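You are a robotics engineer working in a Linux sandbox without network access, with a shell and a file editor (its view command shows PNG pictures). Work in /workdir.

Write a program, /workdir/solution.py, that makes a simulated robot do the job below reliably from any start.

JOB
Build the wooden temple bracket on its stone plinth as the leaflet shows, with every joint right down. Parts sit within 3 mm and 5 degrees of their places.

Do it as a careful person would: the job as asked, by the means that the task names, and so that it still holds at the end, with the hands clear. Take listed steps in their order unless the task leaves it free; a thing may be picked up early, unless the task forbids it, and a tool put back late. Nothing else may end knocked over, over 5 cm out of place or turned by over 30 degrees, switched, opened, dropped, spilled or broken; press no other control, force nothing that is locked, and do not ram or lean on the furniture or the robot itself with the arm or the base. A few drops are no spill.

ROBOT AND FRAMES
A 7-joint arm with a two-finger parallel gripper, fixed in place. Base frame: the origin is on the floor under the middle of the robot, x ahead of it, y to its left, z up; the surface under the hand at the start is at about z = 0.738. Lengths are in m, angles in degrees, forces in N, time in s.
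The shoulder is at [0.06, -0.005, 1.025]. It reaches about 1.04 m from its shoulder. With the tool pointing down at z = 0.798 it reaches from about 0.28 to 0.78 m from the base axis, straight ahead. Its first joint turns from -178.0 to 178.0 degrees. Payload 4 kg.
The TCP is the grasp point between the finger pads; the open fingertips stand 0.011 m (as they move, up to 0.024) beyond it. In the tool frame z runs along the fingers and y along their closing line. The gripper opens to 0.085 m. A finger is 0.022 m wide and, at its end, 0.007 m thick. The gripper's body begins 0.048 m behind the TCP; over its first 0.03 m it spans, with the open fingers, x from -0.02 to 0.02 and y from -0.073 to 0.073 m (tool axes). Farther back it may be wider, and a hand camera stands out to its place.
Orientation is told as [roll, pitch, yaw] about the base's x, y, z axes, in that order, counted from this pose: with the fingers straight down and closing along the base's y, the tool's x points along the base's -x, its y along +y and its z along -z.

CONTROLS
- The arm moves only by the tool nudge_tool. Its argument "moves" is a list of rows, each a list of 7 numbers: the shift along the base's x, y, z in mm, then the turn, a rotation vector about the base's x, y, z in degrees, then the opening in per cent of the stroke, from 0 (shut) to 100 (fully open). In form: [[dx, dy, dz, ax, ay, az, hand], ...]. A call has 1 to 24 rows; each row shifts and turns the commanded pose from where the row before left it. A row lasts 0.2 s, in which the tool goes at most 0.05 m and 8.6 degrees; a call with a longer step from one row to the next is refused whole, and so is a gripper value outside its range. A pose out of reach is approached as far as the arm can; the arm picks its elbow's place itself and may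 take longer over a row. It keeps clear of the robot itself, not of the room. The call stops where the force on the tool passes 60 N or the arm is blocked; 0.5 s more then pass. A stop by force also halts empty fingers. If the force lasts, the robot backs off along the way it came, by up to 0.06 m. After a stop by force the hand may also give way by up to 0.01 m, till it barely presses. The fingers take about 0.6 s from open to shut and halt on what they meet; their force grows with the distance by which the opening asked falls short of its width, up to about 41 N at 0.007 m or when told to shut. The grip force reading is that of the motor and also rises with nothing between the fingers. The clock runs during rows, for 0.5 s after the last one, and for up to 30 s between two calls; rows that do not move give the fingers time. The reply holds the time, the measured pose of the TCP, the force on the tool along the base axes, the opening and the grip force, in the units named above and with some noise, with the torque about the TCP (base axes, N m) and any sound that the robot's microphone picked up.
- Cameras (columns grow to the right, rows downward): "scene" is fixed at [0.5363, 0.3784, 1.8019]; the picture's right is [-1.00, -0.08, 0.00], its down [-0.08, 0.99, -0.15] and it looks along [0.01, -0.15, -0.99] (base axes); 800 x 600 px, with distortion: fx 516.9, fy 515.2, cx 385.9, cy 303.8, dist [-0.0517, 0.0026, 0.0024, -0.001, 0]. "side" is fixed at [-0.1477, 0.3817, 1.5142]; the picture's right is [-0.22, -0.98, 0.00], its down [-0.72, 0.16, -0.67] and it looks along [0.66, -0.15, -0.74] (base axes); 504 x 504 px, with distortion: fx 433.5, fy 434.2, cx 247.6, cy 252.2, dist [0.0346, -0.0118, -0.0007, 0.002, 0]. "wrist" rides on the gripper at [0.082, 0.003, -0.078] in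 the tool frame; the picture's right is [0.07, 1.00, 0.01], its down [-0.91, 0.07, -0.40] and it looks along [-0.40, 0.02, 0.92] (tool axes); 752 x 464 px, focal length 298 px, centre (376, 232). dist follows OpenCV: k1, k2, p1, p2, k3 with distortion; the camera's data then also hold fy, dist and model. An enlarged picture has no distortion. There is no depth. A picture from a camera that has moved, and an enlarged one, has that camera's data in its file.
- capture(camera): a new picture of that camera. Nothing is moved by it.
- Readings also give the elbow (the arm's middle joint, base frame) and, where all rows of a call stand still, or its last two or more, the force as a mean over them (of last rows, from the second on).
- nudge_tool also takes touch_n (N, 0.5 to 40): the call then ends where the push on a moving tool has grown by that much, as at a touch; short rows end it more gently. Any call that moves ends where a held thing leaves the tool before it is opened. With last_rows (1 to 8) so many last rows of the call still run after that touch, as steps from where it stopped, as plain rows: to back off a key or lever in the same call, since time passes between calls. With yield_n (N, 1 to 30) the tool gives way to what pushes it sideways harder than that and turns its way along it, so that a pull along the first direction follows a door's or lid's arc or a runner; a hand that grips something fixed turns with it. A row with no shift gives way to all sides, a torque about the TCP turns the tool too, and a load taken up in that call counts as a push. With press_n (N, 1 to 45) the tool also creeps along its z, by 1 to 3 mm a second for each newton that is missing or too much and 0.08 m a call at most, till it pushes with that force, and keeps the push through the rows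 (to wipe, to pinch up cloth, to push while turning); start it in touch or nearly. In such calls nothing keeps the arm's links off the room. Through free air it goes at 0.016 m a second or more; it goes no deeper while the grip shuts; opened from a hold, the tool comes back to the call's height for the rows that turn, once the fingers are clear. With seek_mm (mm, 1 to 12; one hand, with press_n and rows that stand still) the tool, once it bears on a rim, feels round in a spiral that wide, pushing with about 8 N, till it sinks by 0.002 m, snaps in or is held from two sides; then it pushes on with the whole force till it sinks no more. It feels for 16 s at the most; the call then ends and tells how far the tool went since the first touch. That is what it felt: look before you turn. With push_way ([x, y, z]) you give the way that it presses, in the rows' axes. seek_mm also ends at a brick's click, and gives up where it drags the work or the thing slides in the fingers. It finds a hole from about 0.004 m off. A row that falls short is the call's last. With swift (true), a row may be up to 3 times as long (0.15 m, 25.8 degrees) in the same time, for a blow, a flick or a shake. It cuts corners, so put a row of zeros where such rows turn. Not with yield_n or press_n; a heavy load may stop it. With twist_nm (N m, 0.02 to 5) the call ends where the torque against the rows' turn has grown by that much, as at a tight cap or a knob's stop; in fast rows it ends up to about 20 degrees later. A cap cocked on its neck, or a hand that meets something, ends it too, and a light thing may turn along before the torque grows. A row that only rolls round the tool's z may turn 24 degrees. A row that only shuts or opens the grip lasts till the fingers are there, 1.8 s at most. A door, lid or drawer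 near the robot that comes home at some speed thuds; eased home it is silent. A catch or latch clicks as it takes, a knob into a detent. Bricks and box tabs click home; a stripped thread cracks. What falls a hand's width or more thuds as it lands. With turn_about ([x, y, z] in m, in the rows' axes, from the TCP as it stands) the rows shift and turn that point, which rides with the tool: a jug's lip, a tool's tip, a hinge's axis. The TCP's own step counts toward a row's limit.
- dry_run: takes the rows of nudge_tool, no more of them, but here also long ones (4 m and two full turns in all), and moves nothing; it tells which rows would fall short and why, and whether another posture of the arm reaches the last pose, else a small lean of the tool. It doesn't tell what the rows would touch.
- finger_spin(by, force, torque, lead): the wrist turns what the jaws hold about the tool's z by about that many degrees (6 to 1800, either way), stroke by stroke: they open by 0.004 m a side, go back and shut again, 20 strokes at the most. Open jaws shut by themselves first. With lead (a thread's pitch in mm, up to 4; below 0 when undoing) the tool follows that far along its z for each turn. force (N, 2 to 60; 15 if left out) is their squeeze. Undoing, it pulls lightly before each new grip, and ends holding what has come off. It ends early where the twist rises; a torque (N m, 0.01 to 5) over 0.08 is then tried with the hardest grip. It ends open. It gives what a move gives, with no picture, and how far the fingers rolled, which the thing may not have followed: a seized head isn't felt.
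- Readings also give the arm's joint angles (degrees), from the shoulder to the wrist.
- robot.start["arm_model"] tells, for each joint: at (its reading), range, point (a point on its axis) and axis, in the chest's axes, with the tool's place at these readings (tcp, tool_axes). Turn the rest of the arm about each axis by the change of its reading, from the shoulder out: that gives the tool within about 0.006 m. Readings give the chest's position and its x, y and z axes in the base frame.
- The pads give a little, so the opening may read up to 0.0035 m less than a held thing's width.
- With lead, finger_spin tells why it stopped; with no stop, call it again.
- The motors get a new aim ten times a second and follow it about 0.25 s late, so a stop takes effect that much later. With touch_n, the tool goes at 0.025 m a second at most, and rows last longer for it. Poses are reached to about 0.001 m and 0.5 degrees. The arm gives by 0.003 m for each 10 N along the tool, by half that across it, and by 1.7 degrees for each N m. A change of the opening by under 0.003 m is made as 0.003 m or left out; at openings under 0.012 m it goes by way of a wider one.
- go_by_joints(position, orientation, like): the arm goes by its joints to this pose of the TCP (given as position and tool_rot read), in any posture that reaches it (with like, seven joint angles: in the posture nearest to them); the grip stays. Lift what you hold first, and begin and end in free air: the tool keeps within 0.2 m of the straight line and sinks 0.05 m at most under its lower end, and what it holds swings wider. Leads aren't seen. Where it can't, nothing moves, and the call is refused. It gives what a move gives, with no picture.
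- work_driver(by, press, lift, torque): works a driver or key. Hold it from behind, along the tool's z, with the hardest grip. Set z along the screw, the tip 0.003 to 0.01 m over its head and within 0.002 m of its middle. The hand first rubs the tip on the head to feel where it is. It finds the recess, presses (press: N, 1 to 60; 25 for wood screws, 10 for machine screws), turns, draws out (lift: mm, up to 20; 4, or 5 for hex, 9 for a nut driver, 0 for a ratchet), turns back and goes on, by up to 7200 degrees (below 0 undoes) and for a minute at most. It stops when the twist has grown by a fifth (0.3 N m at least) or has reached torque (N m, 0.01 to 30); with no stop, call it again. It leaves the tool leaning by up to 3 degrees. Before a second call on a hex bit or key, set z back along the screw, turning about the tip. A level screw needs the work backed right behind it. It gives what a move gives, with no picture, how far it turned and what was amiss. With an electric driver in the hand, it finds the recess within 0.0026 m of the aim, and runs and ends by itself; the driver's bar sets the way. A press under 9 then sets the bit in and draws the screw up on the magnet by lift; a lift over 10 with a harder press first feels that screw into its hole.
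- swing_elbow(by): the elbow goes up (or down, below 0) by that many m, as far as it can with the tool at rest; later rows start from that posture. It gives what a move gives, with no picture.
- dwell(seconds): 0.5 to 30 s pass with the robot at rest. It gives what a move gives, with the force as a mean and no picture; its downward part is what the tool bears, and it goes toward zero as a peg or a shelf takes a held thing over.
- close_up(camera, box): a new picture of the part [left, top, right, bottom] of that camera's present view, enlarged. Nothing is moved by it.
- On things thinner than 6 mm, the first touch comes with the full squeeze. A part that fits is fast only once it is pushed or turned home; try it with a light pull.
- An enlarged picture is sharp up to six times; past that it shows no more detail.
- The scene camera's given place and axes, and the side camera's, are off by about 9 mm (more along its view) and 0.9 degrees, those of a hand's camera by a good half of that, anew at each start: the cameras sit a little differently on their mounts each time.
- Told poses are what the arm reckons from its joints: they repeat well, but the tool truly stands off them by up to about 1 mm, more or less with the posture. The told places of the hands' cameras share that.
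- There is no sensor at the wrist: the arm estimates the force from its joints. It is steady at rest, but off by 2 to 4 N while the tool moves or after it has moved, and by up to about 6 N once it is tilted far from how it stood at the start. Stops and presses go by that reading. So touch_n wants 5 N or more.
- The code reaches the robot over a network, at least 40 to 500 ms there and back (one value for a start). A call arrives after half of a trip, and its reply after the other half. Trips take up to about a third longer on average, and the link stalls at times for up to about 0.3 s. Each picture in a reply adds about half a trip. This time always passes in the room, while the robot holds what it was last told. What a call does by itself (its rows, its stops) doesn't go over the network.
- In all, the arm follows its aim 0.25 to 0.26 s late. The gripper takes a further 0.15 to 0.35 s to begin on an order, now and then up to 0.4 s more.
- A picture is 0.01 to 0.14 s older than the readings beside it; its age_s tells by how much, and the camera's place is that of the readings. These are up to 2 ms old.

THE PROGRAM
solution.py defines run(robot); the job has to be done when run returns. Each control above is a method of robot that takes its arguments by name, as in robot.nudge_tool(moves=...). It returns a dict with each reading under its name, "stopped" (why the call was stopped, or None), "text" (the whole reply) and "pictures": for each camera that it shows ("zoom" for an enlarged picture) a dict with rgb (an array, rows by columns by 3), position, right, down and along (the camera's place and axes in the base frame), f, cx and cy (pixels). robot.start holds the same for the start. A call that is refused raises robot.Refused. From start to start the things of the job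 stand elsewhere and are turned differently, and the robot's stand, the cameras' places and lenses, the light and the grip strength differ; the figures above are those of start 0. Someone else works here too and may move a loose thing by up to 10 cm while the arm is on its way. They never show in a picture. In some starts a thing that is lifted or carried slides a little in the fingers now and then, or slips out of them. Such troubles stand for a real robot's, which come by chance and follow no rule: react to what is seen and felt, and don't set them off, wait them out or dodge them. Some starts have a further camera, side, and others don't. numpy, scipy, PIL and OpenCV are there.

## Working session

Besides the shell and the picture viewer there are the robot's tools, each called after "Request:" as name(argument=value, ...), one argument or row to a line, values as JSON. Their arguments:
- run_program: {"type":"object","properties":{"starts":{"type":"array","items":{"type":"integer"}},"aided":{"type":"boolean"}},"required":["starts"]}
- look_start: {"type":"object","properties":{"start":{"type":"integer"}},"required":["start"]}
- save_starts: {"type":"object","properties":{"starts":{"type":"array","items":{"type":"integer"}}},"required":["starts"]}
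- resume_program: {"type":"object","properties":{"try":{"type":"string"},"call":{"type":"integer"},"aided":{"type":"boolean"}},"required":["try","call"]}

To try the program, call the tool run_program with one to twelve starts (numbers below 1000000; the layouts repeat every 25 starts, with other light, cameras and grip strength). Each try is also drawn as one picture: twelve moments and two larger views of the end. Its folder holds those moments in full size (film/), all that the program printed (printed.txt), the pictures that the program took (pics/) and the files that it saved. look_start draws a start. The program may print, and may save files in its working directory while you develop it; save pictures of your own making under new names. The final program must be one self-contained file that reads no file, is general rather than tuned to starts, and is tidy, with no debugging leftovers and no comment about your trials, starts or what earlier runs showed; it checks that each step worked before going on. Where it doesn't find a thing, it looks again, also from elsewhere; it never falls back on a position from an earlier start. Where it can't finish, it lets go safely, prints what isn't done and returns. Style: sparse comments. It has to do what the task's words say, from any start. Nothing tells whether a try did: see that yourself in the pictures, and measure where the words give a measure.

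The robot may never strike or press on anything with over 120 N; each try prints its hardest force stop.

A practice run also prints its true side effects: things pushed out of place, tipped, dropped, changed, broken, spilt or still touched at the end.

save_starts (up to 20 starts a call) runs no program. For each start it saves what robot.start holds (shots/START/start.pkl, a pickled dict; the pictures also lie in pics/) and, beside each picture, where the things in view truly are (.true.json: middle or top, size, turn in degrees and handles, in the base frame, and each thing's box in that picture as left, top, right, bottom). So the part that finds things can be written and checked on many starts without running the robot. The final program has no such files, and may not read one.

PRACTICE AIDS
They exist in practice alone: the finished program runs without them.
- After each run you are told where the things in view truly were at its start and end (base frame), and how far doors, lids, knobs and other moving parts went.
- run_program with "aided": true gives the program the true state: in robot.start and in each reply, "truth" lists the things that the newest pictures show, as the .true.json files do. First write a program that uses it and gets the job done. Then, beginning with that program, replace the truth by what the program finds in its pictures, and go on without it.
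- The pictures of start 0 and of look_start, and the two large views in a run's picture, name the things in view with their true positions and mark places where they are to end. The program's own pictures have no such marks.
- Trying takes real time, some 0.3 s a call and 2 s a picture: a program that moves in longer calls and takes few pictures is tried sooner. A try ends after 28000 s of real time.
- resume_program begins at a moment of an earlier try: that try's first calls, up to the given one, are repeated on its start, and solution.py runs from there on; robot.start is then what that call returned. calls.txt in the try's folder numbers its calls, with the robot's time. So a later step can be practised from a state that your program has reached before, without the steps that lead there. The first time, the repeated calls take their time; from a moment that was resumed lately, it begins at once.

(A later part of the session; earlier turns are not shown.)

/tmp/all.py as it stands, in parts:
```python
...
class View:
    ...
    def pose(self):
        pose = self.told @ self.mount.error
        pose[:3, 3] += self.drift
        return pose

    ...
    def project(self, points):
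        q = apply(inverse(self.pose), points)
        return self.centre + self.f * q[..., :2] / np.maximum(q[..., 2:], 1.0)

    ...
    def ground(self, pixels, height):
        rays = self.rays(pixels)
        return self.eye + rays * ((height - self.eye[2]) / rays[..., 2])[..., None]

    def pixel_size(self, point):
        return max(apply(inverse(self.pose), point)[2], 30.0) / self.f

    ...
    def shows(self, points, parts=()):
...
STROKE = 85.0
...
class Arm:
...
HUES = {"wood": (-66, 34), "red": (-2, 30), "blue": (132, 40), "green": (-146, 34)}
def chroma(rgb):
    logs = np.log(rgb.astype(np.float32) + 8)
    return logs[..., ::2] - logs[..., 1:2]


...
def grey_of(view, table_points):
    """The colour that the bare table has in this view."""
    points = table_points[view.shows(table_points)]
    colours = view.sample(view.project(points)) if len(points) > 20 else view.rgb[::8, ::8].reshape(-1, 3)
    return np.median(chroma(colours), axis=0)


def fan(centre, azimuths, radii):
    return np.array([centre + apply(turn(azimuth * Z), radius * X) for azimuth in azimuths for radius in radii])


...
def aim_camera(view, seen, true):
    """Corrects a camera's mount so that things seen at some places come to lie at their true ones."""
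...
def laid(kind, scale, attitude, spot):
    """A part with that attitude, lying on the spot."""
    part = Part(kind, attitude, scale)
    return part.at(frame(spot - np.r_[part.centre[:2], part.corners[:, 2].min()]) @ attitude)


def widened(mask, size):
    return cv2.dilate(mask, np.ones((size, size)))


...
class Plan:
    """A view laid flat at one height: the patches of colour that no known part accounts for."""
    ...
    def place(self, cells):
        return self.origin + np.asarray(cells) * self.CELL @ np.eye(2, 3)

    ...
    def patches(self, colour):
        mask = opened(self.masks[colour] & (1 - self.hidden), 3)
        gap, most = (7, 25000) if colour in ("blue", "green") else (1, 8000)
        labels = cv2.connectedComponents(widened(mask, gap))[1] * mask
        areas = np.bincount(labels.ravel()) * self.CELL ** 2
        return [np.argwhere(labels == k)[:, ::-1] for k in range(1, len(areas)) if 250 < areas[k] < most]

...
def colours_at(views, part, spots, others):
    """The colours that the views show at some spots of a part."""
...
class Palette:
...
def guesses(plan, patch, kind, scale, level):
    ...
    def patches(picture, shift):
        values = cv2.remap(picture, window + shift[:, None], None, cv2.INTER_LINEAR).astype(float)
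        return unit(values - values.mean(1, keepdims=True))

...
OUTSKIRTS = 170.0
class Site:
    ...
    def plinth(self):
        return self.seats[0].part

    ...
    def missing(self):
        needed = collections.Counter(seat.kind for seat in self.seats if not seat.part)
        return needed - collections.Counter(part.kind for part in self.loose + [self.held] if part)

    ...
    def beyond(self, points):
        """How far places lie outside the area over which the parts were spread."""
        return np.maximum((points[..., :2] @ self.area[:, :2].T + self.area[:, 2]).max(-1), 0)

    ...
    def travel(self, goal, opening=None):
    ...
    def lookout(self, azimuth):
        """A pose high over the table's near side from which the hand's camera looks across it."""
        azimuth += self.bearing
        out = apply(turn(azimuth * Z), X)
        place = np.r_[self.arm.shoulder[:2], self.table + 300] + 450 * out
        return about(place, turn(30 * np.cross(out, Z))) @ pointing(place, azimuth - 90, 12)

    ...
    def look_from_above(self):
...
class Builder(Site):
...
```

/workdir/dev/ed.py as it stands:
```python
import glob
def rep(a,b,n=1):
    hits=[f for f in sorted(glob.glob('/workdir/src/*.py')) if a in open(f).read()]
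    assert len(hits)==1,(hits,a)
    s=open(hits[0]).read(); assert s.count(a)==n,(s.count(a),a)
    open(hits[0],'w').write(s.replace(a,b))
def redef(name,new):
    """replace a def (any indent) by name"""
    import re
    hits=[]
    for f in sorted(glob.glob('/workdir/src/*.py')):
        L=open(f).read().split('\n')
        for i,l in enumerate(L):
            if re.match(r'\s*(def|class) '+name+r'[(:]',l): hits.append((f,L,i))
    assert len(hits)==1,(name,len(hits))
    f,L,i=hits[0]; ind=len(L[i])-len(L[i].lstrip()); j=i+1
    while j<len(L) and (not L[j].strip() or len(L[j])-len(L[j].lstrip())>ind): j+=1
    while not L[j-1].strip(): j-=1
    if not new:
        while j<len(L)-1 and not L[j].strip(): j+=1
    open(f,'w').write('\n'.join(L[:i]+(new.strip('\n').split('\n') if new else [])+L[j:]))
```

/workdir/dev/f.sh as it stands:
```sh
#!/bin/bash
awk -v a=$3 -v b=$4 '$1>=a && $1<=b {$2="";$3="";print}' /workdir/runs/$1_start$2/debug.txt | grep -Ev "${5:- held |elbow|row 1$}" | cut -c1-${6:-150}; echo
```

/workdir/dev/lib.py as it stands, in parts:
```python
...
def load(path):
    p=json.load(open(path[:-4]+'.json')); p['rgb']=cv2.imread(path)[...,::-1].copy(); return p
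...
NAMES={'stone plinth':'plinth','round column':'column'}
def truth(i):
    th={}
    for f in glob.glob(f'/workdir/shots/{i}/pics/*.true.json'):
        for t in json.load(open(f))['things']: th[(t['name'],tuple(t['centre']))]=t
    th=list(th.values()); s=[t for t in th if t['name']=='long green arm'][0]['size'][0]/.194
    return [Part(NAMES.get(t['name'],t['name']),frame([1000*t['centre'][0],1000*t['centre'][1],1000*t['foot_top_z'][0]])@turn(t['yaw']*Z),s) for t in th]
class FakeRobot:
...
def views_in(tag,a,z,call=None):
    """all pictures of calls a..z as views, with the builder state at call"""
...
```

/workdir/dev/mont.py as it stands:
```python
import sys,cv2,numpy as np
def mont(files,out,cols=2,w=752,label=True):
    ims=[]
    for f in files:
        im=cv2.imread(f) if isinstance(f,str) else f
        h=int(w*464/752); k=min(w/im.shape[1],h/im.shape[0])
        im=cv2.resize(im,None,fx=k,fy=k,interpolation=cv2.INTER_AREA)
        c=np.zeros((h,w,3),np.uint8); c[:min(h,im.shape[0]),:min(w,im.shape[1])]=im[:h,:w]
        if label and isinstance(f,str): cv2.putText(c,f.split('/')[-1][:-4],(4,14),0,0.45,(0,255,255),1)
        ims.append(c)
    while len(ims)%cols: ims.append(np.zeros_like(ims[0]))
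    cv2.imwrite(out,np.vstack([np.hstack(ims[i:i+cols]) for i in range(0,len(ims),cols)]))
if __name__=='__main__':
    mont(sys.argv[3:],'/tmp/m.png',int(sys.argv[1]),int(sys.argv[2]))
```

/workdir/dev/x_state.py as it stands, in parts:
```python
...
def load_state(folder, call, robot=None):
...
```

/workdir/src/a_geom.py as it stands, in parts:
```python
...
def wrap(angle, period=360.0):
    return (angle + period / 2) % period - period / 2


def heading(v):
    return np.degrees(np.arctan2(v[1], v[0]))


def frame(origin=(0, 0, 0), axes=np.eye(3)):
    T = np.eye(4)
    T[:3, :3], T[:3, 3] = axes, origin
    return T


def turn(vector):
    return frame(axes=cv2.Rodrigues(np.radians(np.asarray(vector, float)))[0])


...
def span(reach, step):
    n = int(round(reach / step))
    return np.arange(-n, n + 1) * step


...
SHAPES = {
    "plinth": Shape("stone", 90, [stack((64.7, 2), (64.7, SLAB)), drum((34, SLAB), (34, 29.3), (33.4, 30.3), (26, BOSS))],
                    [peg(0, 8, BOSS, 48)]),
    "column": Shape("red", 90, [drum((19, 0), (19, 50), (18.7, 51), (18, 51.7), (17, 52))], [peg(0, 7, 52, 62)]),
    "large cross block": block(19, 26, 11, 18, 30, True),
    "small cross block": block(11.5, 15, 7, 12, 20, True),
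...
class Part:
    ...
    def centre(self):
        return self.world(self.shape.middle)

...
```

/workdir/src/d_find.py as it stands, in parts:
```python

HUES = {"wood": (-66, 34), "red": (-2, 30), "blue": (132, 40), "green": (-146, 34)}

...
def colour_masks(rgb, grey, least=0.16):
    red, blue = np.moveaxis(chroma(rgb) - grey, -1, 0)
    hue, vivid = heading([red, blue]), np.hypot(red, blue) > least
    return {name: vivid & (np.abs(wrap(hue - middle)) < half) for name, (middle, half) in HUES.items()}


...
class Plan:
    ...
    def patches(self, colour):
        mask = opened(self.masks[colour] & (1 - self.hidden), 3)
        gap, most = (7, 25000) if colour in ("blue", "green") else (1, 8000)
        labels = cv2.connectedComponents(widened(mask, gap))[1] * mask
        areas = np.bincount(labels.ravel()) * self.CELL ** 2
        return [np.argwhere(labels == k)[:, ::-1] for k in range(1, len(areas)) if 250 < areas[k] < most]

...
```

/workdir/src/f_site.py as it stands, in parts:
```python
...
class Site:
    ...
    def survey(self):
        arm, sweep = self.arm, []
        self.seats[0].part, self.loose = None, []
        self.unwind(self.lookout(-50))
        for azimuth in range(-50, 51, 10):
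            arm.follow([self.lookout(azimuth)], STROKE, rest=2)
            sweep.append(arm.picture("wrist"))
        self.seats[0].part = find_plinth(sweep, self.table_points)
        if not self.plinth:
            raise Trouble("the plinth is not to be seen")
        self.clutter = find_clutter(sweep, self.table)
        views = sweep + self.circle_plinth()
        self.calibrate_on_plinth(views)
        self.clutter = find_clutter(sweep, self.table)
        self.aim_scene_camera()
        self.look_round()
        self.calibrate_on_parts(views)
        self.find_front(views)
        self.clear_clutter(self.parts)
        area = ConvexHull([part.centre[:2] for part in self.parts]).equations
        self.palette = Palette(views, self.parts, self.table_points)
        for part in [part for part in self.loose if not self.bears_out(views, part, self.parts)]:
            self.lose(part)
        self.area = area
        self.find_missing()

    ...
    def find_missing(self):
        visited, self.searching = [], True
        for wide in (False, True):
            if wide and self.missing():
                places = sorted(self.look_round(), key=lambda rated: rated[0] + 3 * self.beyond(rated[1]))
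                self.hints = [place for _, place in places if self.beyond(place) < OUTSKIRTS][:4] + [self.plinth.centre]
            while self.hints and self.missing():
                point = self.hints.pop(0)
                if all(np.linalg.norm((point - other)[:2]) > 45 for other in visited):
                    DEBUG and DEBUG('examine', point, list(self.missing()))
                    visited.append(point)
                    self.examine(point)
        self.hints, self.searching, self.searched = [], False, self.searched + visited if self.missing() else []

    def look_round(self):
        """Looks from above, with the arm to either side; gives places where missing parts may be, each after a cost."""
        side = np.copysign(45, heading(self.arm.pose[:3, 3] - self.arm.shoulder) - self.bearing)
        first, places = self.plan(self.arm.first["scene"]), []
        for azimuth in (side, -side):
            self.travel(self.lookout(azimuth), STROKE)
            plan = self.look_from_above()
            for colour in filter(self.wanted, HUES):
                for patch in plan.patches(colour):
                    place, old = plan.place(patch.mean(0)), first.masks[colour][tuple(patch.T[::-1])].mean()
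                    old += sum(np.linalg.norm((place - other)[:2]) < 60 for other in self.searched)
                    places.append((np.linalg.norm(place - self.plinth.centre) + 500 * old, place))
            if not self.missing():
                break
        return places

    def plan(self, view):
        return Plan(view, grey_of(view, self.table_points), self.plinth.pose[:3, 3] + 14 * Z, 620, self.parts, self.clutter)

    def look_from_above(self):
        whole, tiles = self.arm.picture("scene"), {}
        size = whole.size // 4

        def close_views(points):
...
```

```bash
cd /workdir; dev/f.sh 039 68 0 160 "elbow|row 1$|via" 190
```

```text
39   plinth 13 0.66 0.75
56   found long green arm [447.82 404.1 763.36] 0.97
56   found short green arm [415.07 182.96 763.36] 0.94
56   found grooved block [ 692.42 -150.97 758.66] 0.94
56   found long blue arm [231.32 421.44 763.36] 0.93
56   found blue beam [381.48 449.83 758.66] 0.93
56   found grooved block [601.32 46.59 758.66] 0.93
56   found grooved block [782.53 -56.38 758.66] 0.92
56   found grooved block [783.33 83.53 758.66] 0.92
56   found green beam [369.74 637.91 758.66] 0.91
56   found large cross block [685.2 297.28 763.36] 0.90
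56   found grooved block [657.43 166.96 758.66] 0.90
56   found blue beam [201.9 357.81 758.66] 0.90
56   found green beam [332.11 505.85 758.66] 0.89
56   found grooved block [682.93 113.09 758.66] 0.83
56   found short blue arm [380.03 139.99 763.36] 0.83
56   found grooved block [502.55 98.84 758.66] 0.82
56   found grooved block [681.69 -52.82 758.66] 0.81
56   found small cross block [742.77 144.68 758.66] 0.80
61   calibrated 749.27 0.94 [0.57 0.58 0.59 0.61 0.61 0.69 0.7 0.71 0.83 0.84 0.84 0.85 0.86 0.86 0.87 0.88 0.89 0.91] Counter({'column': 1})
61   plaque [0. 0. 0. 0.]
64   plaque [0. 0. 0. 0.]
66   plaque [0. 0. 0. 0.]
68   plaque [0. 1. 0. 0.]
73   examine [632.4 359.41 763.27] (column)
88   fitted 0.74 [ 0.01 0.32 -0. ] ([-0.09 0.37 0.33] [ 0.14 -0.04 0.23] [-0.05 -0.34 0.75]) (0.73)
88   examine [509.88 260.76 772.85] (column)
102   fitted 0.74 [-0.1 0.29 -0. ] ([0.02 0.38 0.36] [ 0.05 -0.1 0.13] [-0.07 -0.29 0.84]) (0.72)
110   TROUBLE no column can be found
110   examine [509.88 260.76 772.85] (column)
124   fitted 0.74 [-0.08 0.26 -0. ] ([0.04 0.54 0.4 ] [ 0.11 -0.17 0.07] [-0.14 -0.38 0.61]) (0.74)
130   examine [632.4 359.41 763.27] (column)
144   fitted 0.74 [-0.04 0.24 -0. ] ([0.17 0.42 0.43] [-0.08 -0.14 -0. ] [-0.09 -0.29 0.92]) (0.74)
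144   examine [189.32 259.56 763.27] (column)
153   TROUBLE no column can be found
153   examine [509.88 260.76 772.85] (column)
```

View /workdir/runs/039_start68/film.png

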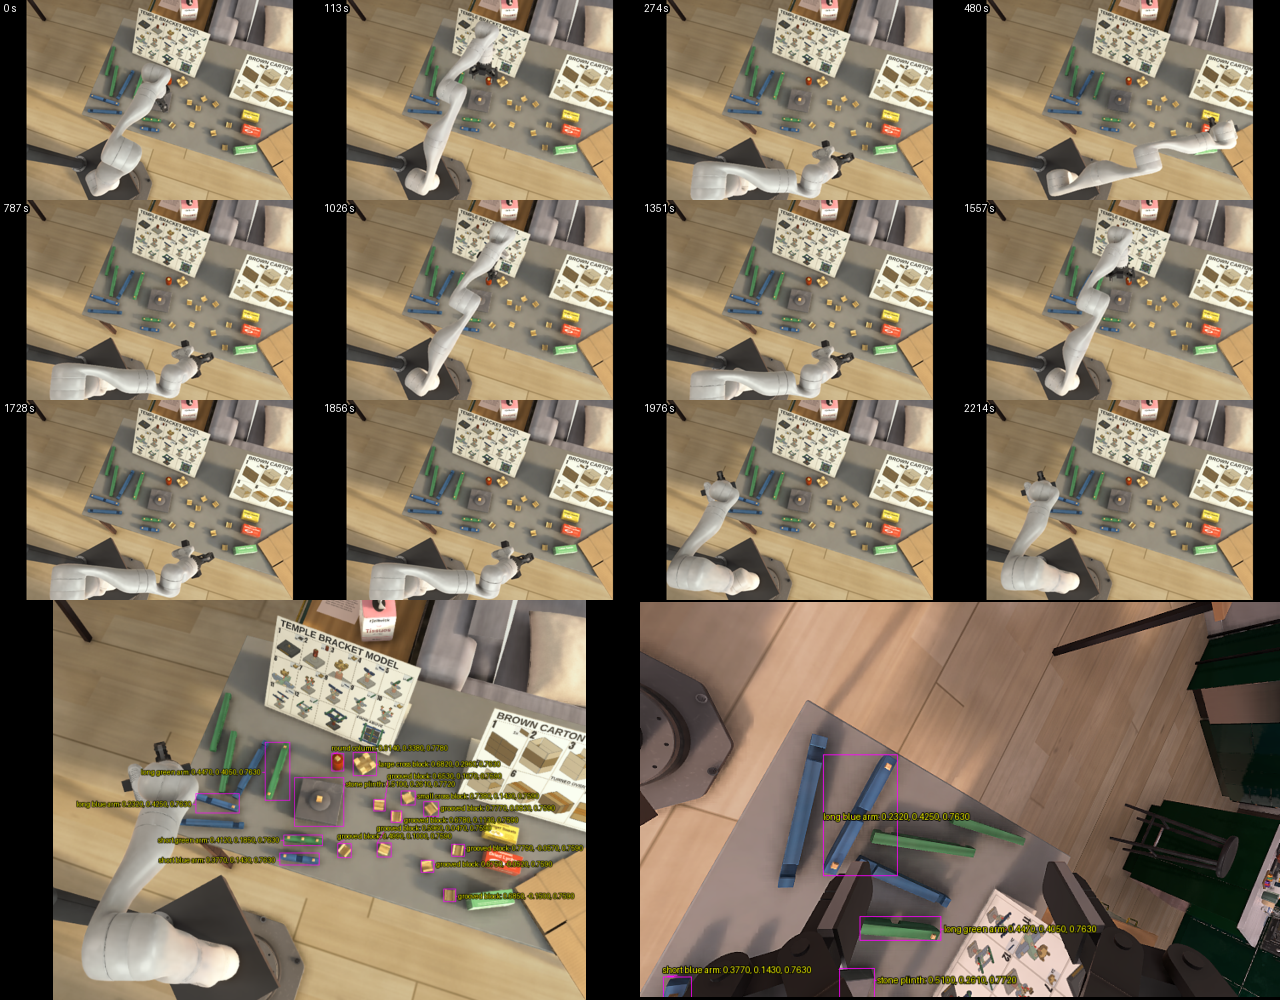

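```bash
cd /workdir; cat > dev/t1.py <<'E'
import lib; from lib import *; lib.DEBUG=None
b,V=views_in('39:68',1,88,110)
col=laid('column',b.scale,turn(-165*Z),np.array([614,338,b.table]))
print({k:(heading(t).round(),np.linalg.norm(t).round(2)) for k,t in b.palette.tints.items()}, b.palette.grey)
ims=[]
for n,v in V.items():
    c=colours_at([v],col,col.shape.spots[0][1],b.parts)
    if len(c)>8:
        g=b.palette.grey if v.cam=='wrist' else grey_of(v,b.table_points)
        t=np.median(chroma(c),0)-g
        if n>39: print(n,v.cam,len(c),np.median(c,0),heading(t).round(),np.linalg.norm(t).round(2),g)
        if n>39:
            p=v.project(col.centre); r=int(50/v.pixel_size(col.centre))
            ims.append(cv2.resize(cv2.getRectSubPix(v.rgb,(2*r,2*r),tuple(map(float,p)))[...,::-1],(200,200)))
cv2.imwrite('/tmp/m.png',np.hstack(ims[:8]))
for d in sorted(glob.glob('/workdir/runs/03[0189]_start*')):
    try:
        b=load_state(d,9999); print(d[-11:],{k:(int(heading(t)),float(np.linalg.norm(t).round(2))) for k,t in b.palette.tints.items()})
    except Exception as e: pass
E
python dev/t1.py
```

```text
{'wood': (np.float32(-69.0), np.float32(0.35)), 'red': (np.float64(-2.0), np.float64(0.5)), 'blue': (np.float32(135.0), np.float32(0.43)), 'green': (np.float32(-149.0), np.float32(0.58))} [ 0.04 -0.11]
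42 scene 158 [135.5  65.   42.5] -37.0 0.7 [ 0.04 -0.08]
44 scene 158 [136.   65.   41.5] -36.0 0.71 [ 0.04 -0.08]
51 scene 158 [144.   62.5  29. ] -35.0 0.88 [ 0.05 -0.08]
59 scene 158 [136.5  66.   42.5] -36.0 0.7 [ 0.04 -0.08]
64 wrist 138 [135.  50.  12.] -45.0 1.3 [ 0.04 -0.11]
66 wrist 132 [145.   55.   15.5] -42.0 1.22 [ 0.04 -0.11]
68 wrist 138 [96.  55.5 37. ] -26.0 0.47 [ 0.04 -0.11]
70 scene 158 [137.5  65.   43. ] -36.0 0.7 [ 0.04 -0.08]
73 scene 158 [136.   66.   42.5] -36.0 0.71 [ 0.04 -0.08]
76 wrist 142 [90.  42.  22.5] -34.0 0.76 [ 0.04 -0.11]
79 wrist 142 [133.5  59.   23.5] -35.0 0.94 [ 0.04 -0.11]
81 wrist 141 [151.  64.  33.] -34.0 0.88 [ 0.04 -0.11]
83 wrist 121 [134.  70.  38.] -29.0 0.74 [ 0.04 -0.11]
85 wrist 149 [112.  52.  25.] -35.0 0.85 [ 0.04 -0.11]
88 wrist 136 [132.  54.  14.] -40.0 1.1 [ 0.04 -0.11]
030_start25 {'wood': (-68, 0.3199999928474426), 'red': (-1, 0.6000000238418579), 'blue': (125, 0.33000001311302185), 'green': (-154, 0.38999998569488525)}
030_start26 {'wood': (-63, 0.3199999928474426), 'red': (-8, 0.5799999833106995), 'blue': (136, 0.41999998688697815), 'green': (-148, 0.5600000023841858)}
030_start29 {'wood': (-63, 0.4300000071525574), 'red': (-13, 0.8899999856948853), 'blue': (129, 0.4399999976158142), 'green': (-152, 0.5099999904632568)}
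030_start33 {'wood': (-61, 0.3499999940395355), 'red': (-8, 0.699999988079071), 'blue': (132, 0.4099999964237213), 'green': (-148, 0.5199999809265137)}
030_start35 {'wood': (-47, 0.3400000035762787), 'red': (3, 0.5199999809265137), 'blue': (128, 0.38999998569488525), 'green': (-151, 0.44999998807907104)}
030_start36 {'wood': (-59, 0.36000001430511475), 'red': (-17, 0.6800000071525574), 'blue': (136, 0.44999998807907104), 'green': (-144, 0.550000011920929)}
030_start38 {'wood': (-61, 0.36000001430511475), 'red': (-20, 0.5400000214576721), 'blue': (127, 0.3400000035762787), 'green': (-150, 0.4000000059604645)}
030_start39 {'wood': (-55, 0.33000001311302185), 'red': (-9, 0.6800000071525574), 'blue': (126, 0.49000000953674316), 'green': (-153, 0.5099999904632568)}
030_start40 {'wood': (-66, 0.3799999952316284), 'red': (-32, 0.6299999952316284), 'blue': (131, 0.5), 'green': (-154, 0.5699999928474426)}
030_start42 {'wood': (-51, 0.3100000023841858), 'red': (7, 0.6200000047683716), 'blue': (135, 0.4000000059604645), 'green': (-147, 0.46000000834465027)}
030_start43 {'wood': (-50, 0.28999999165534973), 'red': (-1, 0.75), 'blue': (112, 0.3499999940395355), 'green': (-157, 0.4099999964237213)}
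030_start44 {'wood': (-50, 0.2800000011920929), 'red': (2, 0.6600000262260437), 'blue': (126, 0.3499999940395355), 'green': (-151, 0.4099999964237213)}
031_start25 {'wood': (-68, 0.3199999928474426), 'red': (-1, 0.6000000238418579), 'blue': (125, 0.33000001311302185), 'green': (-154, 0.38999998569488525)}
031_start36 {'wood': (-59, 0.36000001430511475), 'red': (-17, 0.6899999976158142), 'blue': (136, 0.44999998807907104), 'green': (-144, 0.550000011920929)}
031_start38 {'wood': (-61, 0.36000001430511475), 'red': (-20, 0.5400000214576721), 'blue': (127, 0.3400000035762787), 'green': (-151, 0.4000000059604645)}
031_start39 {'wood': (-55, 0.33000001311302185), 'red': (-9, 0.6700000166893005), 'blue': (127, 0.49000000953674316), 'green': (-153, 0.5099999904632568)}
031_start45 {'wood': (-36, 0.2800000011920929), 'red': (11, 0.7599999904632568), 'blue': (130, 0.47999998927116394), 'green': (-148, 0.5299999713897705)}
031_start46 {'wood': (-49, 0.3400000035762787), 'red': (-16, 0.5699999928474426), 'blue': (130, 0.4099999964237213), 'green': (-151, 0.4699999988079071)}
031_start48 {'wood': (-48, 0.27000001072883606), 'red': (6, 0.550000011920929), 'blue': (138, 0.3700000047683716), 'green': (-142, 0.49000000953674316)}
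031_start49 {'wood': (-58, 0.3100000023841858), 'red': (-13, 0.5), 'blue': (136, 0.4099999964237213), 'green': (-148, 0.5099999904632568)}
031_start50 {'wood': (-59, 0.28999999165534973), 'red': (1, 0.6100000143051147), 'blue': (124, 0.3799999952316284), 'green': (-155, 0.4300000071525574)}
031_start52 {'wood': (-66, 0.5), 'red': (-2, 0.5), 'blue': (131, 0.3700000047683716), 'green': (-151, 0.47999998927116394)}
031_start53 {'wood': (-44, 0.2800000011920929), 'red': (0, 0.5699999928474426), 'blue': (146, 0.5299999713897705), 'green': (-142, 0.6600000262260437)}
031_start55 {'wood': (-59, 0.3700000047683716), 'red': (-4, 0.5600000023841858), 'blue': (135, 0.4099999964237213), 'green': (-143, 0.5299999713897705)}
038_start38 {'wood': (-55, 0.3799999952316284), 'red': (-11, 0.5899999737739563), 'blue': (132, 0.3700000047683716), 'green': (-147, 0.44999998807907104)}
038_start48 {'wood': (-53, 0.25999999046325684), 'red': (0, 0.5), 'blue': (130, 0.3400000035762787), 'green': (-146, 0.41999998688697815)}
038_start51 {'wood': (-63, 0.4099999964237213), 'red': (-18, 0.6100000143051147), 'blue': (126, 0.3700000047683716), 'green': (-150, 0.4399999976158142)}
038_start52 {'wood': (-56, 0.3100000023841858), 'red': (1, 0.6000000238418579), 'blue': (125, 0.36000001430511475), 'green': (-154, 0.41999998688697815)}
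038_start54 {'wood': (-64, 0.3499999940395355), 'red': (-9, 0.7400000095367432), 'blue': (137, 0.4300000071525574), 'green': (-145, 0.5299999713897705)}
038_start56 {'wood': (-72, 0.4300000071525574), 'red': (1, 0.5299999713897705), 'blue': (137, 0.41999998688697815), 'green': (-149, 0.5400000214576721)}
038_start57 {'wood': (-68, 0.3499999940395355), 'red': (0, 0.5699999928474426), 'blue': (123, 0.36000001430511475), 'green': (-151, 0.4399999976158142)}
038_start58 {'wood': (-70, 0.44999998807907104), 'red': (-22, 0.6299999952316284), 'blue': (128, 0.3799999952316284), 'green': (-150, 0.4300000071525574)}
038_start59 {'wood': (-68, 0.3199999928474426), 'red': (-7, 0.6600000262260437), 'blue': (128, 0.3700000047683716), 'green': (-150, 0.4399999976158142)}
038_start60 {'wood': (-37, 0.23999999463558197), 'red': (-15, 0.47999998927116394), 'blue': (131, 0.44999998807907104), 'green': (-153, 0.5199999809265137)}
038_start61 {'wood': (-60, 0.33000001311302185), 'red': (-24, 0.5600000023841858), 'blue': (125, 0.46000000834465027), 'green': (-155, 0.550000011920929)}
038_start62 {'wood': (-52, 0.30000001192092896), 'red': (0, 0.6899999976158142), 'blue': (121, 0.36000001430511475), 'green': (-153, 0.44999998807907104)}
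039_start56 {'wood': (-72, 0.4300000071525574), 'red': (1, 0.5400000214576721), 'blue': (137, 0.41999998688697815), 'green': (-149, 0.5400000214576721)}
039_start60 {'wood': (-37, 0.25), 'red': (-15, 0.49000000953674316), 'blue': (131, 0.44999998807907104), 'green': (-153, 0.5199999809265137)}
039_start61 {'wood': (-60, 0.33000001311302185), 'red': (-24, 0.5600000023841858), 'blue': (125, 0.46000000834465027), 'green': (-155, 0.550000011920929)}
039_start63 {'wood': (-58, 0.30000001192092896), 'red': (-17, 0.550000011920929), 'blue': (138, 0.3499999940395355), 'green': (-143, 0.46000000834465027)}
039_start64 {'wood': (-51, 0.3100000023841858), 'red': (0, 0.6800000071525574), 'blue': (121, 0.3700000047683716), 'green': (-154, 0.3700000047683716)}
039_start65 {'wood': (-65, 0.3199999928474426), 'red': (2, 0.5199999809265137), 'blue': (128, 0.38999998569488525), 'green': (-149, 0.47999998927116394)}
039_start66 {'wood': (-47, 0.25999999046325684), 'red': (-24, 0.5899999737739563), 'blue': (117, 0.3499999940395355), 'green': (-157, 0.3799999952316284)}
039_start67 {'wood': (-63, 0.3400000035762787), 'red': (1, 0.7599999904632568), 'blue': (126, 0.4000000059604645), 'green': (-151, 0.4699999988079071)}
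039_start68 {'wood': (-68, 0.3499999940395355), 'red': (-2, 0.5), 'blue': (134, 0.4300000071525574), 'green': (-148, 0.5799999833106995)}
039_start69 {'wood': (-53, 0.3799999952316284), 'red': (2, 0.6899999976158142), 'blue': (127, 0.3799999952316284), 'green': (-149, 0.46000000834465027)}
039_start70 {'wood': (-64, 0.3400000035762787), 'red': (0, 0.6899999976158142), 'blue': (139, 0.4399999976158142), 'green': (-147, 0.5699999928474426)}
039_start71 {'wood': (-73, 0.5400000214576721), 'red': (-4, 0.6100000143051147), 'blue': (129, 0.4099999964237213), 'green': (-151, 0.47999998927116394)}
```

View /tmp/m.png

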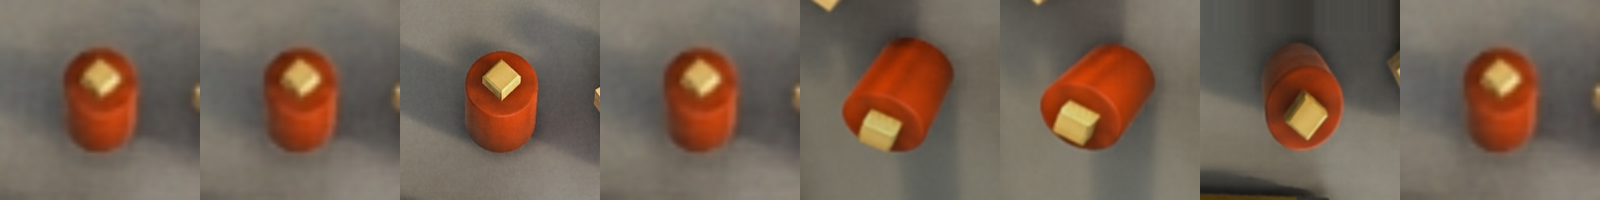

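Request:
save_starts(
  starts=[1000,1001,1002,1003,1004,1005,1006,1007,1008,1009,1010,1011,1012,1013,1014,1015,1016,1017,1018,1019],
)

```text
shots/1000: start.pkl, pics/000_scene.true.json, pics/000_wrist.true.json, pics/000_side.true.json
shots/1001: start.pkl, pics/000_scene.true.json, pics/000_wrist.true.json, pics/000_side.true.json
shots/1002: start.pkl, pics/000_scene.true.json, pics/000_wrist.true.json, pics/000_side.true.json
shots/1003: start.pkl, pics/000_scene.true.json, pics/000_wrist.true.json, pics/000_side.true.json
shots/1004: start.pkl, pics/000_scene.true.json, pics/000_wrist.true.json, pics/000_side.true.json
shots/1005: start.pkl, pics/000_scene.true.json, pics/000_wrist.true.json, pics/000_side.true.json
shots/1006: start.pkl, pics/000_scene.true.json, pics/000_wrist.true.json, pics/000_side.true.json
shots/1007: start.pkl, pics/000_scene.true.json, pics/000_wrist.true.json, pics/000_side.true.json
shots/1008: start.pkl, pics/000_scene.true.json, pics/000_wrist.true.json, pics/000_side.true.json
shots/1009: start.pkl, pics/000_scene.true.json, pics/000_wrist.true.json, pics/000_side.true.json
shots/1010: start.pkl, pics/000_scene.true.json, pics/000_wrist.true.json, pics/000_side.true.json
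shots/1011: start.pkl, pics/000_scene.true.json, pics/000_wrist.true.json, pics/000_side.true.json
shots/1012: start.pkl, pics/000_scene.true.json, pics/000_wrist.true.json, pics/000_side.true.json
shots/1013: start.pkl, pics/000_scene.true.json, pics/000_wrist.true.json, pics/000_side.true.json
shots/1014: start.pkl, pics/000_scene.true.json, pics/000_wrist.true.json, pics/000_side.true.json
shots/1015: start.pkl, pics/000_scene.true.json, pics/000_wrist.true.json, pics/000_side.true.json
shots/1016: start.pkl, pics/000_scene.true.json, pics/000_wrist.true.json, pics/000_side.true.json
shots/1017: start.pkl, pics/000_scene.true.json, pics/000_wrist.true.json, pics/000_side.true.json
shots/1018: start.pkl, pics/000_scene.true.json, pics/000_wrist.true.json, pics/000_side.true.json
shots/1019: start.pkl, pics/000_scene.true.json, pics/000_wrist.true.json, pics/000_side.true.json
```

Request:
save_starts(
  starts=[1020,1021,1022,1023,1024,1025,1026,1027,1028,1029,1030,1031,1032,1033,1034,1035,1036,1037,1038,1039],
)

```text
shots/1020: start.pkl, pics/000_scene.true.json, pics/000_wrist.true.json, pics/000_side.true.json
shots/1021: start.pkl, pics/000_scene.true.json, pics/000_wrist.true.json, pics/000_side.true.json
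shots/1022: start.pkl, pics/000_scene.true.json, pics/000_wrist.true.json, pics/000_side.true.json
shots/1023: start.pkl, pics/000_scene.true.json, pics/000_wrist.true.json, pics/000_side.true.json
shots/1024: start.pkl, pics/000_scene.true.json, pics/000_wrist.true.json, pics/000_side.true.json
shots/1025: start.pkl, pics/000_scene.true.json, pics/000_wrist.true.json, pics/000_side.true.json
shots/1026: start.pkl, pics/000_scene.true.json, pics/000_wrist.true.json, pics/000_side.true.json
shots/1027: start.pkl, pics/000_scene.true.json, pics/000_wrist.true.json, pics/000_side.true.json
shots/1028: start.pkl, pics/000_scene.true.json, pics/000_wrist.true.json, pics/000_side.true.json
shots/1029: start.pkl, pics/000_scene.true.json, pics/000_wrist.true.json, pics/000_side.true.json
shots/1030: start.pkl, pics/000_scene.true.json, pics/000_wrist.true.json, pics/000_side.true.json
shots/1031: start.pkl, pics/000_scene.true.json, pics/000_wrist.true.json, pics/000_side.true.json
shots/1032: start.pkl, pics/000_scene.true.json, pics/000_wrist.true.json, pics/000_side.true.json
shots/1033: start.pkl, pics/000_scene.true.json, pics/000_wrist.true.json, pics/000_side.true.json
shots/1034: start.pkl, pics/000_scene.true.json, pics/000_wrist.true.json, pics/000_side.true.json
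shots/1035: start.pkl, pics/000_scene.true.json, pics/000_wrist.true.json, pics/000_side.true.json
shots/1036: start.pkl, pics/000_scene.true.json, pics/000_wrist.true.json, pics/000_side.true.json
shots/1037: start.pkl, pics/000_scene.true.json, pics/000_wrist.true.json, pics/000_side.true.json
shots/1038: start.pkl, pics/000_scene.true.json, pics/000_wrist.true.json, pics/000_side.true.json
shots/1039: start.pkl, pics/000_scene.true.json, pics/000_wrist.true.json, pics/000_side.true.json
```

Request:
save_starts(
  starts=[1040,1041,1042,1043,1044,1045,1046,1047,1048,1049,1050,1051,1052,1053,1054,1055,1056,1057,1058,1059],
)

```text
shots/1040: start.pkl, pics/000_scene.true.json, pics/000_wrist.true.json, pics/000_side.true.json
shots/1041: start.pkl, pics/000_scene.true.json, pics/000_wrist.true.json, pics/000_side.true.json
shots/1042: start.pkl, pics/000_scene.true.json, pics/000_wrist.true.json, pics/000_side.true.json
shots/1043: start.pkl, pics/000_scene.true.json, pics/000_wrist.true.json, pics/000_side.true.json
shots/1044: start.pkl, pics/000_scene.true.json, pics/000_wrist.true.json, pics/000_side.true.json
shots/1045: start.pkl, pics/000_scene.true.json, pics/000_wrist.true.json, pics/000_side.true.json
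shots/1046: start.pkl, pics/000_scene.true.json, pics/000_wrist.true.json, pics/000_side.true.json
shots/1047: start.pkl, pics/000_scene.true.json, pics/000_wrist.true.json, pics/000_side.true.json
shots/1048: start.pkl, pics/000_scene.true.json, pics/000_wrist.true.json, pics/000_side.true.json
shots/1049: start.pkl, pics/000_scene.true.json, pics/000_wrist.true.json, pics/000_side.true.json
shots/1050: start.pkl, pics/000_scene.true.json, pics/000_wrist.true.json, pics/000_side.true.json
shots/1051: start.pkl, pics/000_scene.true.json, pics/000_wrist.true.json, pics/000_side.true.json
shots/1052: start.pkl, pics/000_scene.true.json, pics/000_wrist.true.json, pics/000_side.true.json
shots/1053: start.pkl, pics/000_scene.true.json, pics/000_wrist.true.json, pics/000_side.true.json
shots/1054: start.pkl, pics/000_scene.true.json, pics/000_wrist.true.json, pics/000_side.true.json
shots/1055: start.pkl, pics/000_scene.true.json, pics/000_wrist.true.json, pics/000_side.true.json
shots/1056: start.pkl, pics/000_scene.true.json, pics/000_wrist.true.json, pics/000_side.true.json
shots/1057: start.pkl, pics/000_scene.true.json, pics/000_wrist.true.json, pics/000_side.true.json
shots/1058: start.pkl, pics/000_scene.true.json, pics/000_wrist.true.json, pics/000_side.true.json
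shots/1059: start.pkl, pics/000_scene.true.json, pics/000_wrist.true.json, pics/000_side.true.json
```

Request:
save_starts(
  starts=[1060,1061,1062,1063,1064,1065,1066,1067,1068,1069,1070,1071,1072,1073,1074,1075,1076,1077,1078,1079],
)

```text
shots/1060: start.pkl, pics/000_scene.true.json, pics/000_wrist.true.json, pics/000_side.true.json
shots/1061: start.pkl, pics/000_scene.true.json, pics/000_wrist.true.json, pics/000_side.true.json
shots/1062: start.pkl, pics/000_scene.true.json, pics/000_wrist.true.json, pics/000_side.true.json
shots/1063: start.pkl, pics/000_scene.true.json, pics/000_wrist.true.json, pics/000_side.true.json
shots/1064: start.pkl, pics/000_scene.true.json, pics/000_wrist.true.json, pics/000_side.true.json
shots/1065: start.pkl, pics/000_scene.true.json, pics/000_wrist.true.json, pics/000_side.true.json
shots/1066: start.pkl, pics/000_scene.true.json, pics/000_wrist.true.json, pics/000_side.true.json
shots/1067: start.pkl, pics/000_scene.true.json, pics/000_wrist.true.json, pics/000_side.true.json
shots/1068: start.pkl, pics/000_scene.true.json, pics/000_wrist.true.json, pics/000_side.true.json
shots/1069: start.pkl, pics/000_scene.true.json, pics/000_wrist.true.json, pics/000_side.true.json
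shots/1070: start.pkl, pics/000_scene.true.json, pics/000_wrist.true.json, pics/000_side.true.json
shots/1071: start.pkl, pics/000_scene.true.json, pics/000_wrist.true.json, pics/000_side.true.json
shots/1072: start.pkl, pics/000_scene.true.json, pics/000_wrist.true.json, pics/000_side.true.json
shots/1073: start.pkl, pics/000_scene.true.json, pics/000_wrist.true.json, pics/000_side.true.json
shots/1074: start.pkl, pics/000_scene.true.json, pics/000_wrist.true.json, pics/000_side.true.json
shots/1075: start.pkl, pics/000_scene.true.json, pics/000_wrist.true.json, pics/000_side.true.json
shots/1076: start.pkl, pics/000_scene.true.json, pics/000_wrist.true.json, pics/000_side.true.json
shots/1077: start.pkl, pics/000_scene.true.json, pics/000_wrist.true.json, pics/000_side.true.json
shots/1078: start.pkl, pics/000_scene.true.json, pics/000_wrist.true.json, pics/000_side.true.json
shots/1079: start.pkl, pics/000_scene.true.json, pics/000_wrist.true.json, pics/000_side.true.json
```

```bash
cd /workdir; python -c "
import json
t=json.load(open('shots/1000/pics/000_scene.true.json')); print(t.keys()); print(t['things'][1]); print({x['name'] for x in t['things']})"; ls shots | wc -l
```

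```text
dict_keys(['time_s', 'things'])
{'name': 'round column', 'centre': [0.723, 0.187, 0.768], 'size': [0.037, 0.037, 0.06], 'yaw': 159.0, 'tilt': 0, 'foot_top_z': [0.738, 0.799], 'box': [362, 387, 385, 410]}
{'grooved block', 'small cross block', 'long green arm', 'short blue arm', 'large cross block', 'round column', 'long blue arm', 'stone plinth', 'short green arm'}
105
```

```bash
cd /workdir; cat > dev/t2.py <<'E'
import lib; from lib import *; lib.DEBUG=None
def setup(i):
    st=pickle.load(open(f'/workdir/shots/{i}/start.pkl','rb')); b=Builder(Arm(FakeRobot(st))); v=b.arm.first['scene']
    th=json.load(open(f'/workdir/shots/{i}/pics/000_scene.true.json'))['things']
    s=[t for t in th if t['name']=='grooved block'][0]['size'][0]/(2*SHAPES['grooved block'].high[0]/1000)
    try: s=truth(i)[0].scale
    except Exception: pass
    P=[Part(NAMES.get(t['name'],t['name']),frame([1000*t['centre'][0],1000*t['centre'][1],1000*t['foot_top_z'][0]])@turn(t['yaw']*Z),s) for t in th]
    blocks=[(p,t) for p,t in zip(P,th) if not p.shape.is_bar]
    seen=np.array([v.ground(np.reshape(t['box'],(2,2)).mean(0),p.centre[2]) for p,t in blocks])
    pic=st['pictures']['scene']; K=v.matrix.copy(); K[1,1]=pic['fy']
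    pix=cv2.undistortPoints(np.array([np.reshape(t['box'],(2,2)).mean(0)-0.5 for p,t in zip(P,th)])[:,None],K,np.array(pic['dist'],float),P=v.matrix)[:,0]
    aim_camera(v,np.array([v.ground(q,p.centre[2]) for q,p in zip(pix,P)]),np.array([p.centre for p in P]))
    return b,v,P
if __name__=='__main__':
    D=collections.defaultdict(list)
    for i in sorted(map(int,os.listdir('/workdir/shots'))):
        b,v,P=setup(i); g=grey_of(v,b.table_points)
        for p in P:
            if v.shows(p.bounds).all():
                c=colours_at([v],p,p.shape.spots[0][1],P)
                D[p.shape.colour].append([i,*(np.median(chroma(c),0)-g)])
    pickle.dump(dict(D),open('/tmp/D.pkl','wb'))
    im=np.full((800,800,3),255,np.uint8); px=lambda r,b:(int(330+400*r),int(400-400*b))
    for k in np.arange(-1,1.3,0.2): cv2.line(im,px(k,-1),px(k,1),(220,)*3); cv2.line(im,px(-1,k),px(1.3,k),(220,)*3)
    cv2.circle(im,px(0,0),64,(0,0,0))
    for c,(h,w) in HUES.items():
        for a in (h-w,h+w): cv2.line(im,px(0,0),px(np.cos(np.radians(a)),np.sin(np.radians(a))),(0,0,0))
    for c,col in dict(wood=(0,170,220),red=(0,0,255),blue=(255,0,0),green=(0,160,0),stone=(90,90,90)).items():
        for _,r,bb in D[c]: cv2.circle(im,px(r,bb),2,col,-1)
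    cv2.imwrite('/tmp/m.png',im)
E
python dev/t2.py
```

```text
Traceback (most recent call last):
  File "/workdir/dev/t2.py", line 18, in <module>
    b,v,P=setup(i); g=grey_of(v,b.table_points)
          ~~~~~^^^
  File "/workdir/dev/t2.py", line 12, in setup
    pix=cv2.undistortPoints(np.array([np.reshape(t['box'],(2,2)).mean(0)-0.5 for p,t in zip(P,th)])[:,None],K,np.array(pic['dist'],float),P=v.matrix)[:,0]
                                                 ~^^^^^^^
KeyError: 'box'
```

View /tmp/m.png

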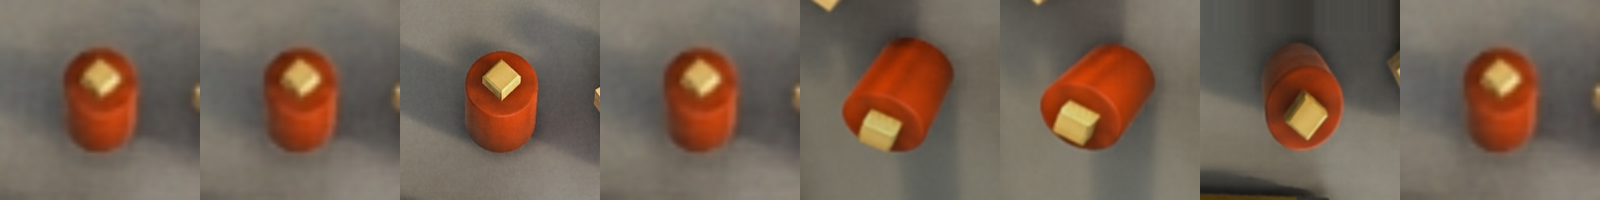

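```bash
cd /workdir; sed -i "s/    s=\[t for t in th if t\['name'\]=='grooved block'\]/    th=[t for t in th if 'box' in t]\n&/" dev/t2.py; python dev/t2.py
```

```text
(no output)
```

View /tmp/m.png

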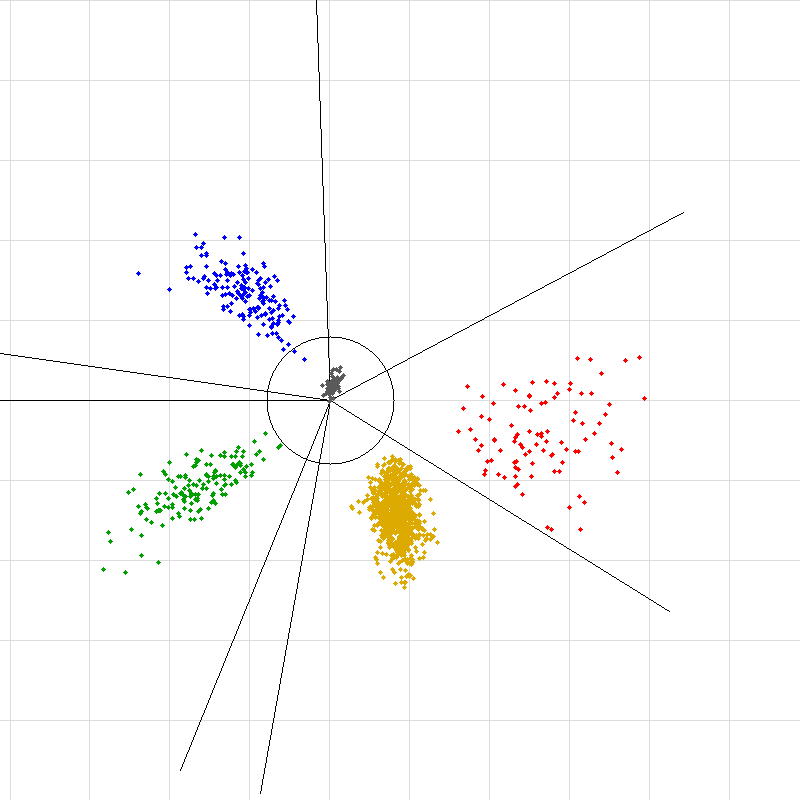

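```bash
cd /workdir; cat > dev/t3.py <<'E'
from t2 import *
bad=0;n=0;crops=[]
for i in sorted(map(int,os.listdir('/workdir/shots'))):
    b,v,P=setup(i); g=grey_of(v,b.table_points); table=P[0].pose[2,3]
    c=np.r_[np.mean([p.centre for p in P],0)[:2],table+14]
    plan=Plan(v,g,c,620,[p for p in P if p.kind=='plinth'],np.zeros((0,3)))
    pat={k:plan.patches(k) for k in HUES}
    for p in P:
        if p.kind=='plinth' or not v.shows(p.centre+1.6*(p.bounds-p.centre)).all(): continue
        n+=1; q=v.ground(v.project(p.centre),c[2])
        near=[x for x in pat[p.shape.colour] if np.linalg.norm(plan.place(x)-q,axis=1).min()<14]
        G=[x for a in near for x in guesses(plan,a,p.kind,p.scale,table)]
        e=min([np.linalg.norm(x.centre-p.centre) for x in G],default=99)
        if e>(16 if p.shape.is_bar else 7) and not (p.shape.is_bar and G and e>25):
            print(i,p.kind,len(near),round(e),end='; '); bad+=1
            r=int(70/v.pixel_size(p.centre)); crops.append(cv2.putText(cv2.resize(cv2.getRectSubPix(v.rgb,(2*r,2*r),tuple(map(float,v.project(p.centre))))[...,::-1],(150,150)),str(i),(2,14),0,0.5,(0,255,255)))
print(bad,n)
crops+=[crops[0]*0]*(-len(crops)%8); cv2.imwrite('/tmp/m.png',np.vstack([np.hstack(crops[k:k+8]) for k in range(0,len(crops),8)]))
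E
python dev/t3.py; cd dev; cat > e.py <<'E'
from ed import *
rep('''HUES = {"wood": (-66, 34), "red": (-2, 30), "blue"''','''HUES = {"wood": (-58, 48), "red": (-12, 44), "blue"''')
rep('''    return {name: vivid & (np.abs(wrap(hue - middle)) < half) for name, (middle, half) in HUES.items()}
''','''    masks = {name: vivid & (np.abs(wrap(hue - middle)) < half) for name, (middle, half) in HUES.items()}
    masks["wood"] &= red + 0.35 * blue < 0.21
    masks["red"] &= ~masks["wood"]
    return masks
''')
E
python e.py; python t3.py
```

```text
0 short green arm 1 18; 9 grooved block 0 99; 14 small cross block 1 61; 14 grooved block 1 51; 16 long green arm 1 99; 1034 grooved block 0 99; 1040 long green arm 1 99; 1055 short blue arm 0 99; 1055 long blue arm 0 99; 1062 column 0 99; 1066 column 1 99; 1071 column 0 99; 12 1355
0 short green arm 1 18; 9 grooved block 0 99; 14 small cross block 1 61; 14 grooved block 1 51; 16 long green arm 1 99; 1034 grooved block 0 99; 1040 long green arm 1 99; 1055 short blue arm 0 99; 1055 long blue arm 0 99; 1071 column 0 99; 10 1355
```

View /tmp/m.png

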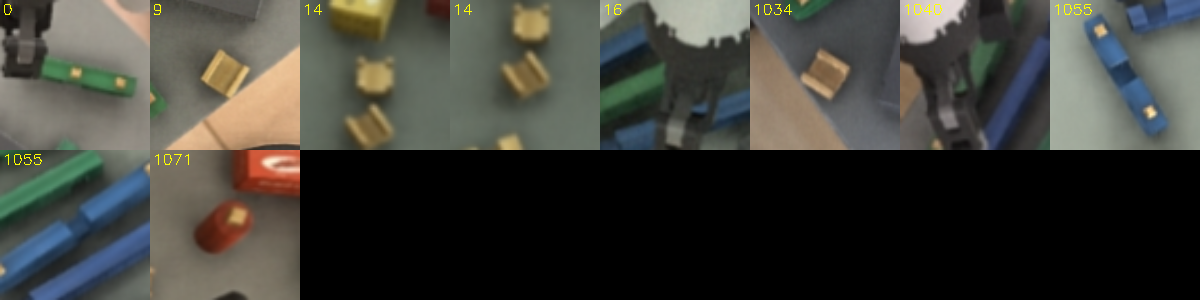

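```bash
cd /workdir/dev; cat > e.py <<'E'
from ed import *
rep('''        gap, most = (7, 25000) if colour in ("blue", "green") else (1, 8000)
        labels = cv2.connectedComponents(widened(mask, gap))[1] * mask
''','''        labels = cv2.connectedComponents(widened(mask, 7 if colour in ("blue", "green") else 1))[1] * mask
''')
rep("if 250 < areas[k] < most]","if 250 < areas[k] < 50000]")
rep('''                places = sorted(self.look_round(), key=lambda rated: rated[0] + 3 * self.beyond(rated[1]))
                self.hints = [place for _, place in places if self.beyond(place) < OUTSKIRTS][:4] + [self.plinth.centre]
''','''                self.hints = self.likely_places()[:4] + [self.plinth.centre]
''')
redef('look_round','''
    def look_round(self):
        """Plans of the table from above, with the arm to one side and, if parts are missing, to the other."""
        side, plans = np.copysign(45, heading(self.arm.pose[:3, 3] - self.arm.shoulder) - self.bearing), []
        for azimuth in (side, -side):
            if self.missing():
                self.travel(self.lookout(azimuth), STROKE)
                plans.append(self.look_from_above())
        return plans

    def likely_places(self):
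        """Where to look for missing parts: at new patches of their colour, at old ones, then all over the table."""
        def cost(place, oldness):
            visits = sum(np.linalg.norm((place - other)[:2]) < 60 for other in self.searched)
            return np.linalg.norm(place - self.plinth.centre) + 3 * self.beyond(place) + 500 * (oldness + visits)

        first = self.plan(self.arm.first["scene"])
        places = [(plan.place(patch.mean(0)), first.masks[colour][tuple(patch.T[::-1])].mean())
                  for plan in self.look_round() for colour in filter(self.wanted, HUES) for patch in plan.patches(colour)]
        places += [(place, 1.3) for place in fan(np.r_[self.arm.shoulder[:2], self.table],
                                                 self.bearing + span(40, 20), (500, 720))]
        return [place for place, _ in sorted(places, key=lambda option: cost(*option)) if self.beyond(place) < OUTSKIRTS]
''')
E
python e.py; python t3.py
```

```text
0 short green arm 1 18; 14 small cross block 1 61; 14 grooved block 1 51; 16 long green arm 1 99; 1040 long green arm 1 99; 5 1355
```

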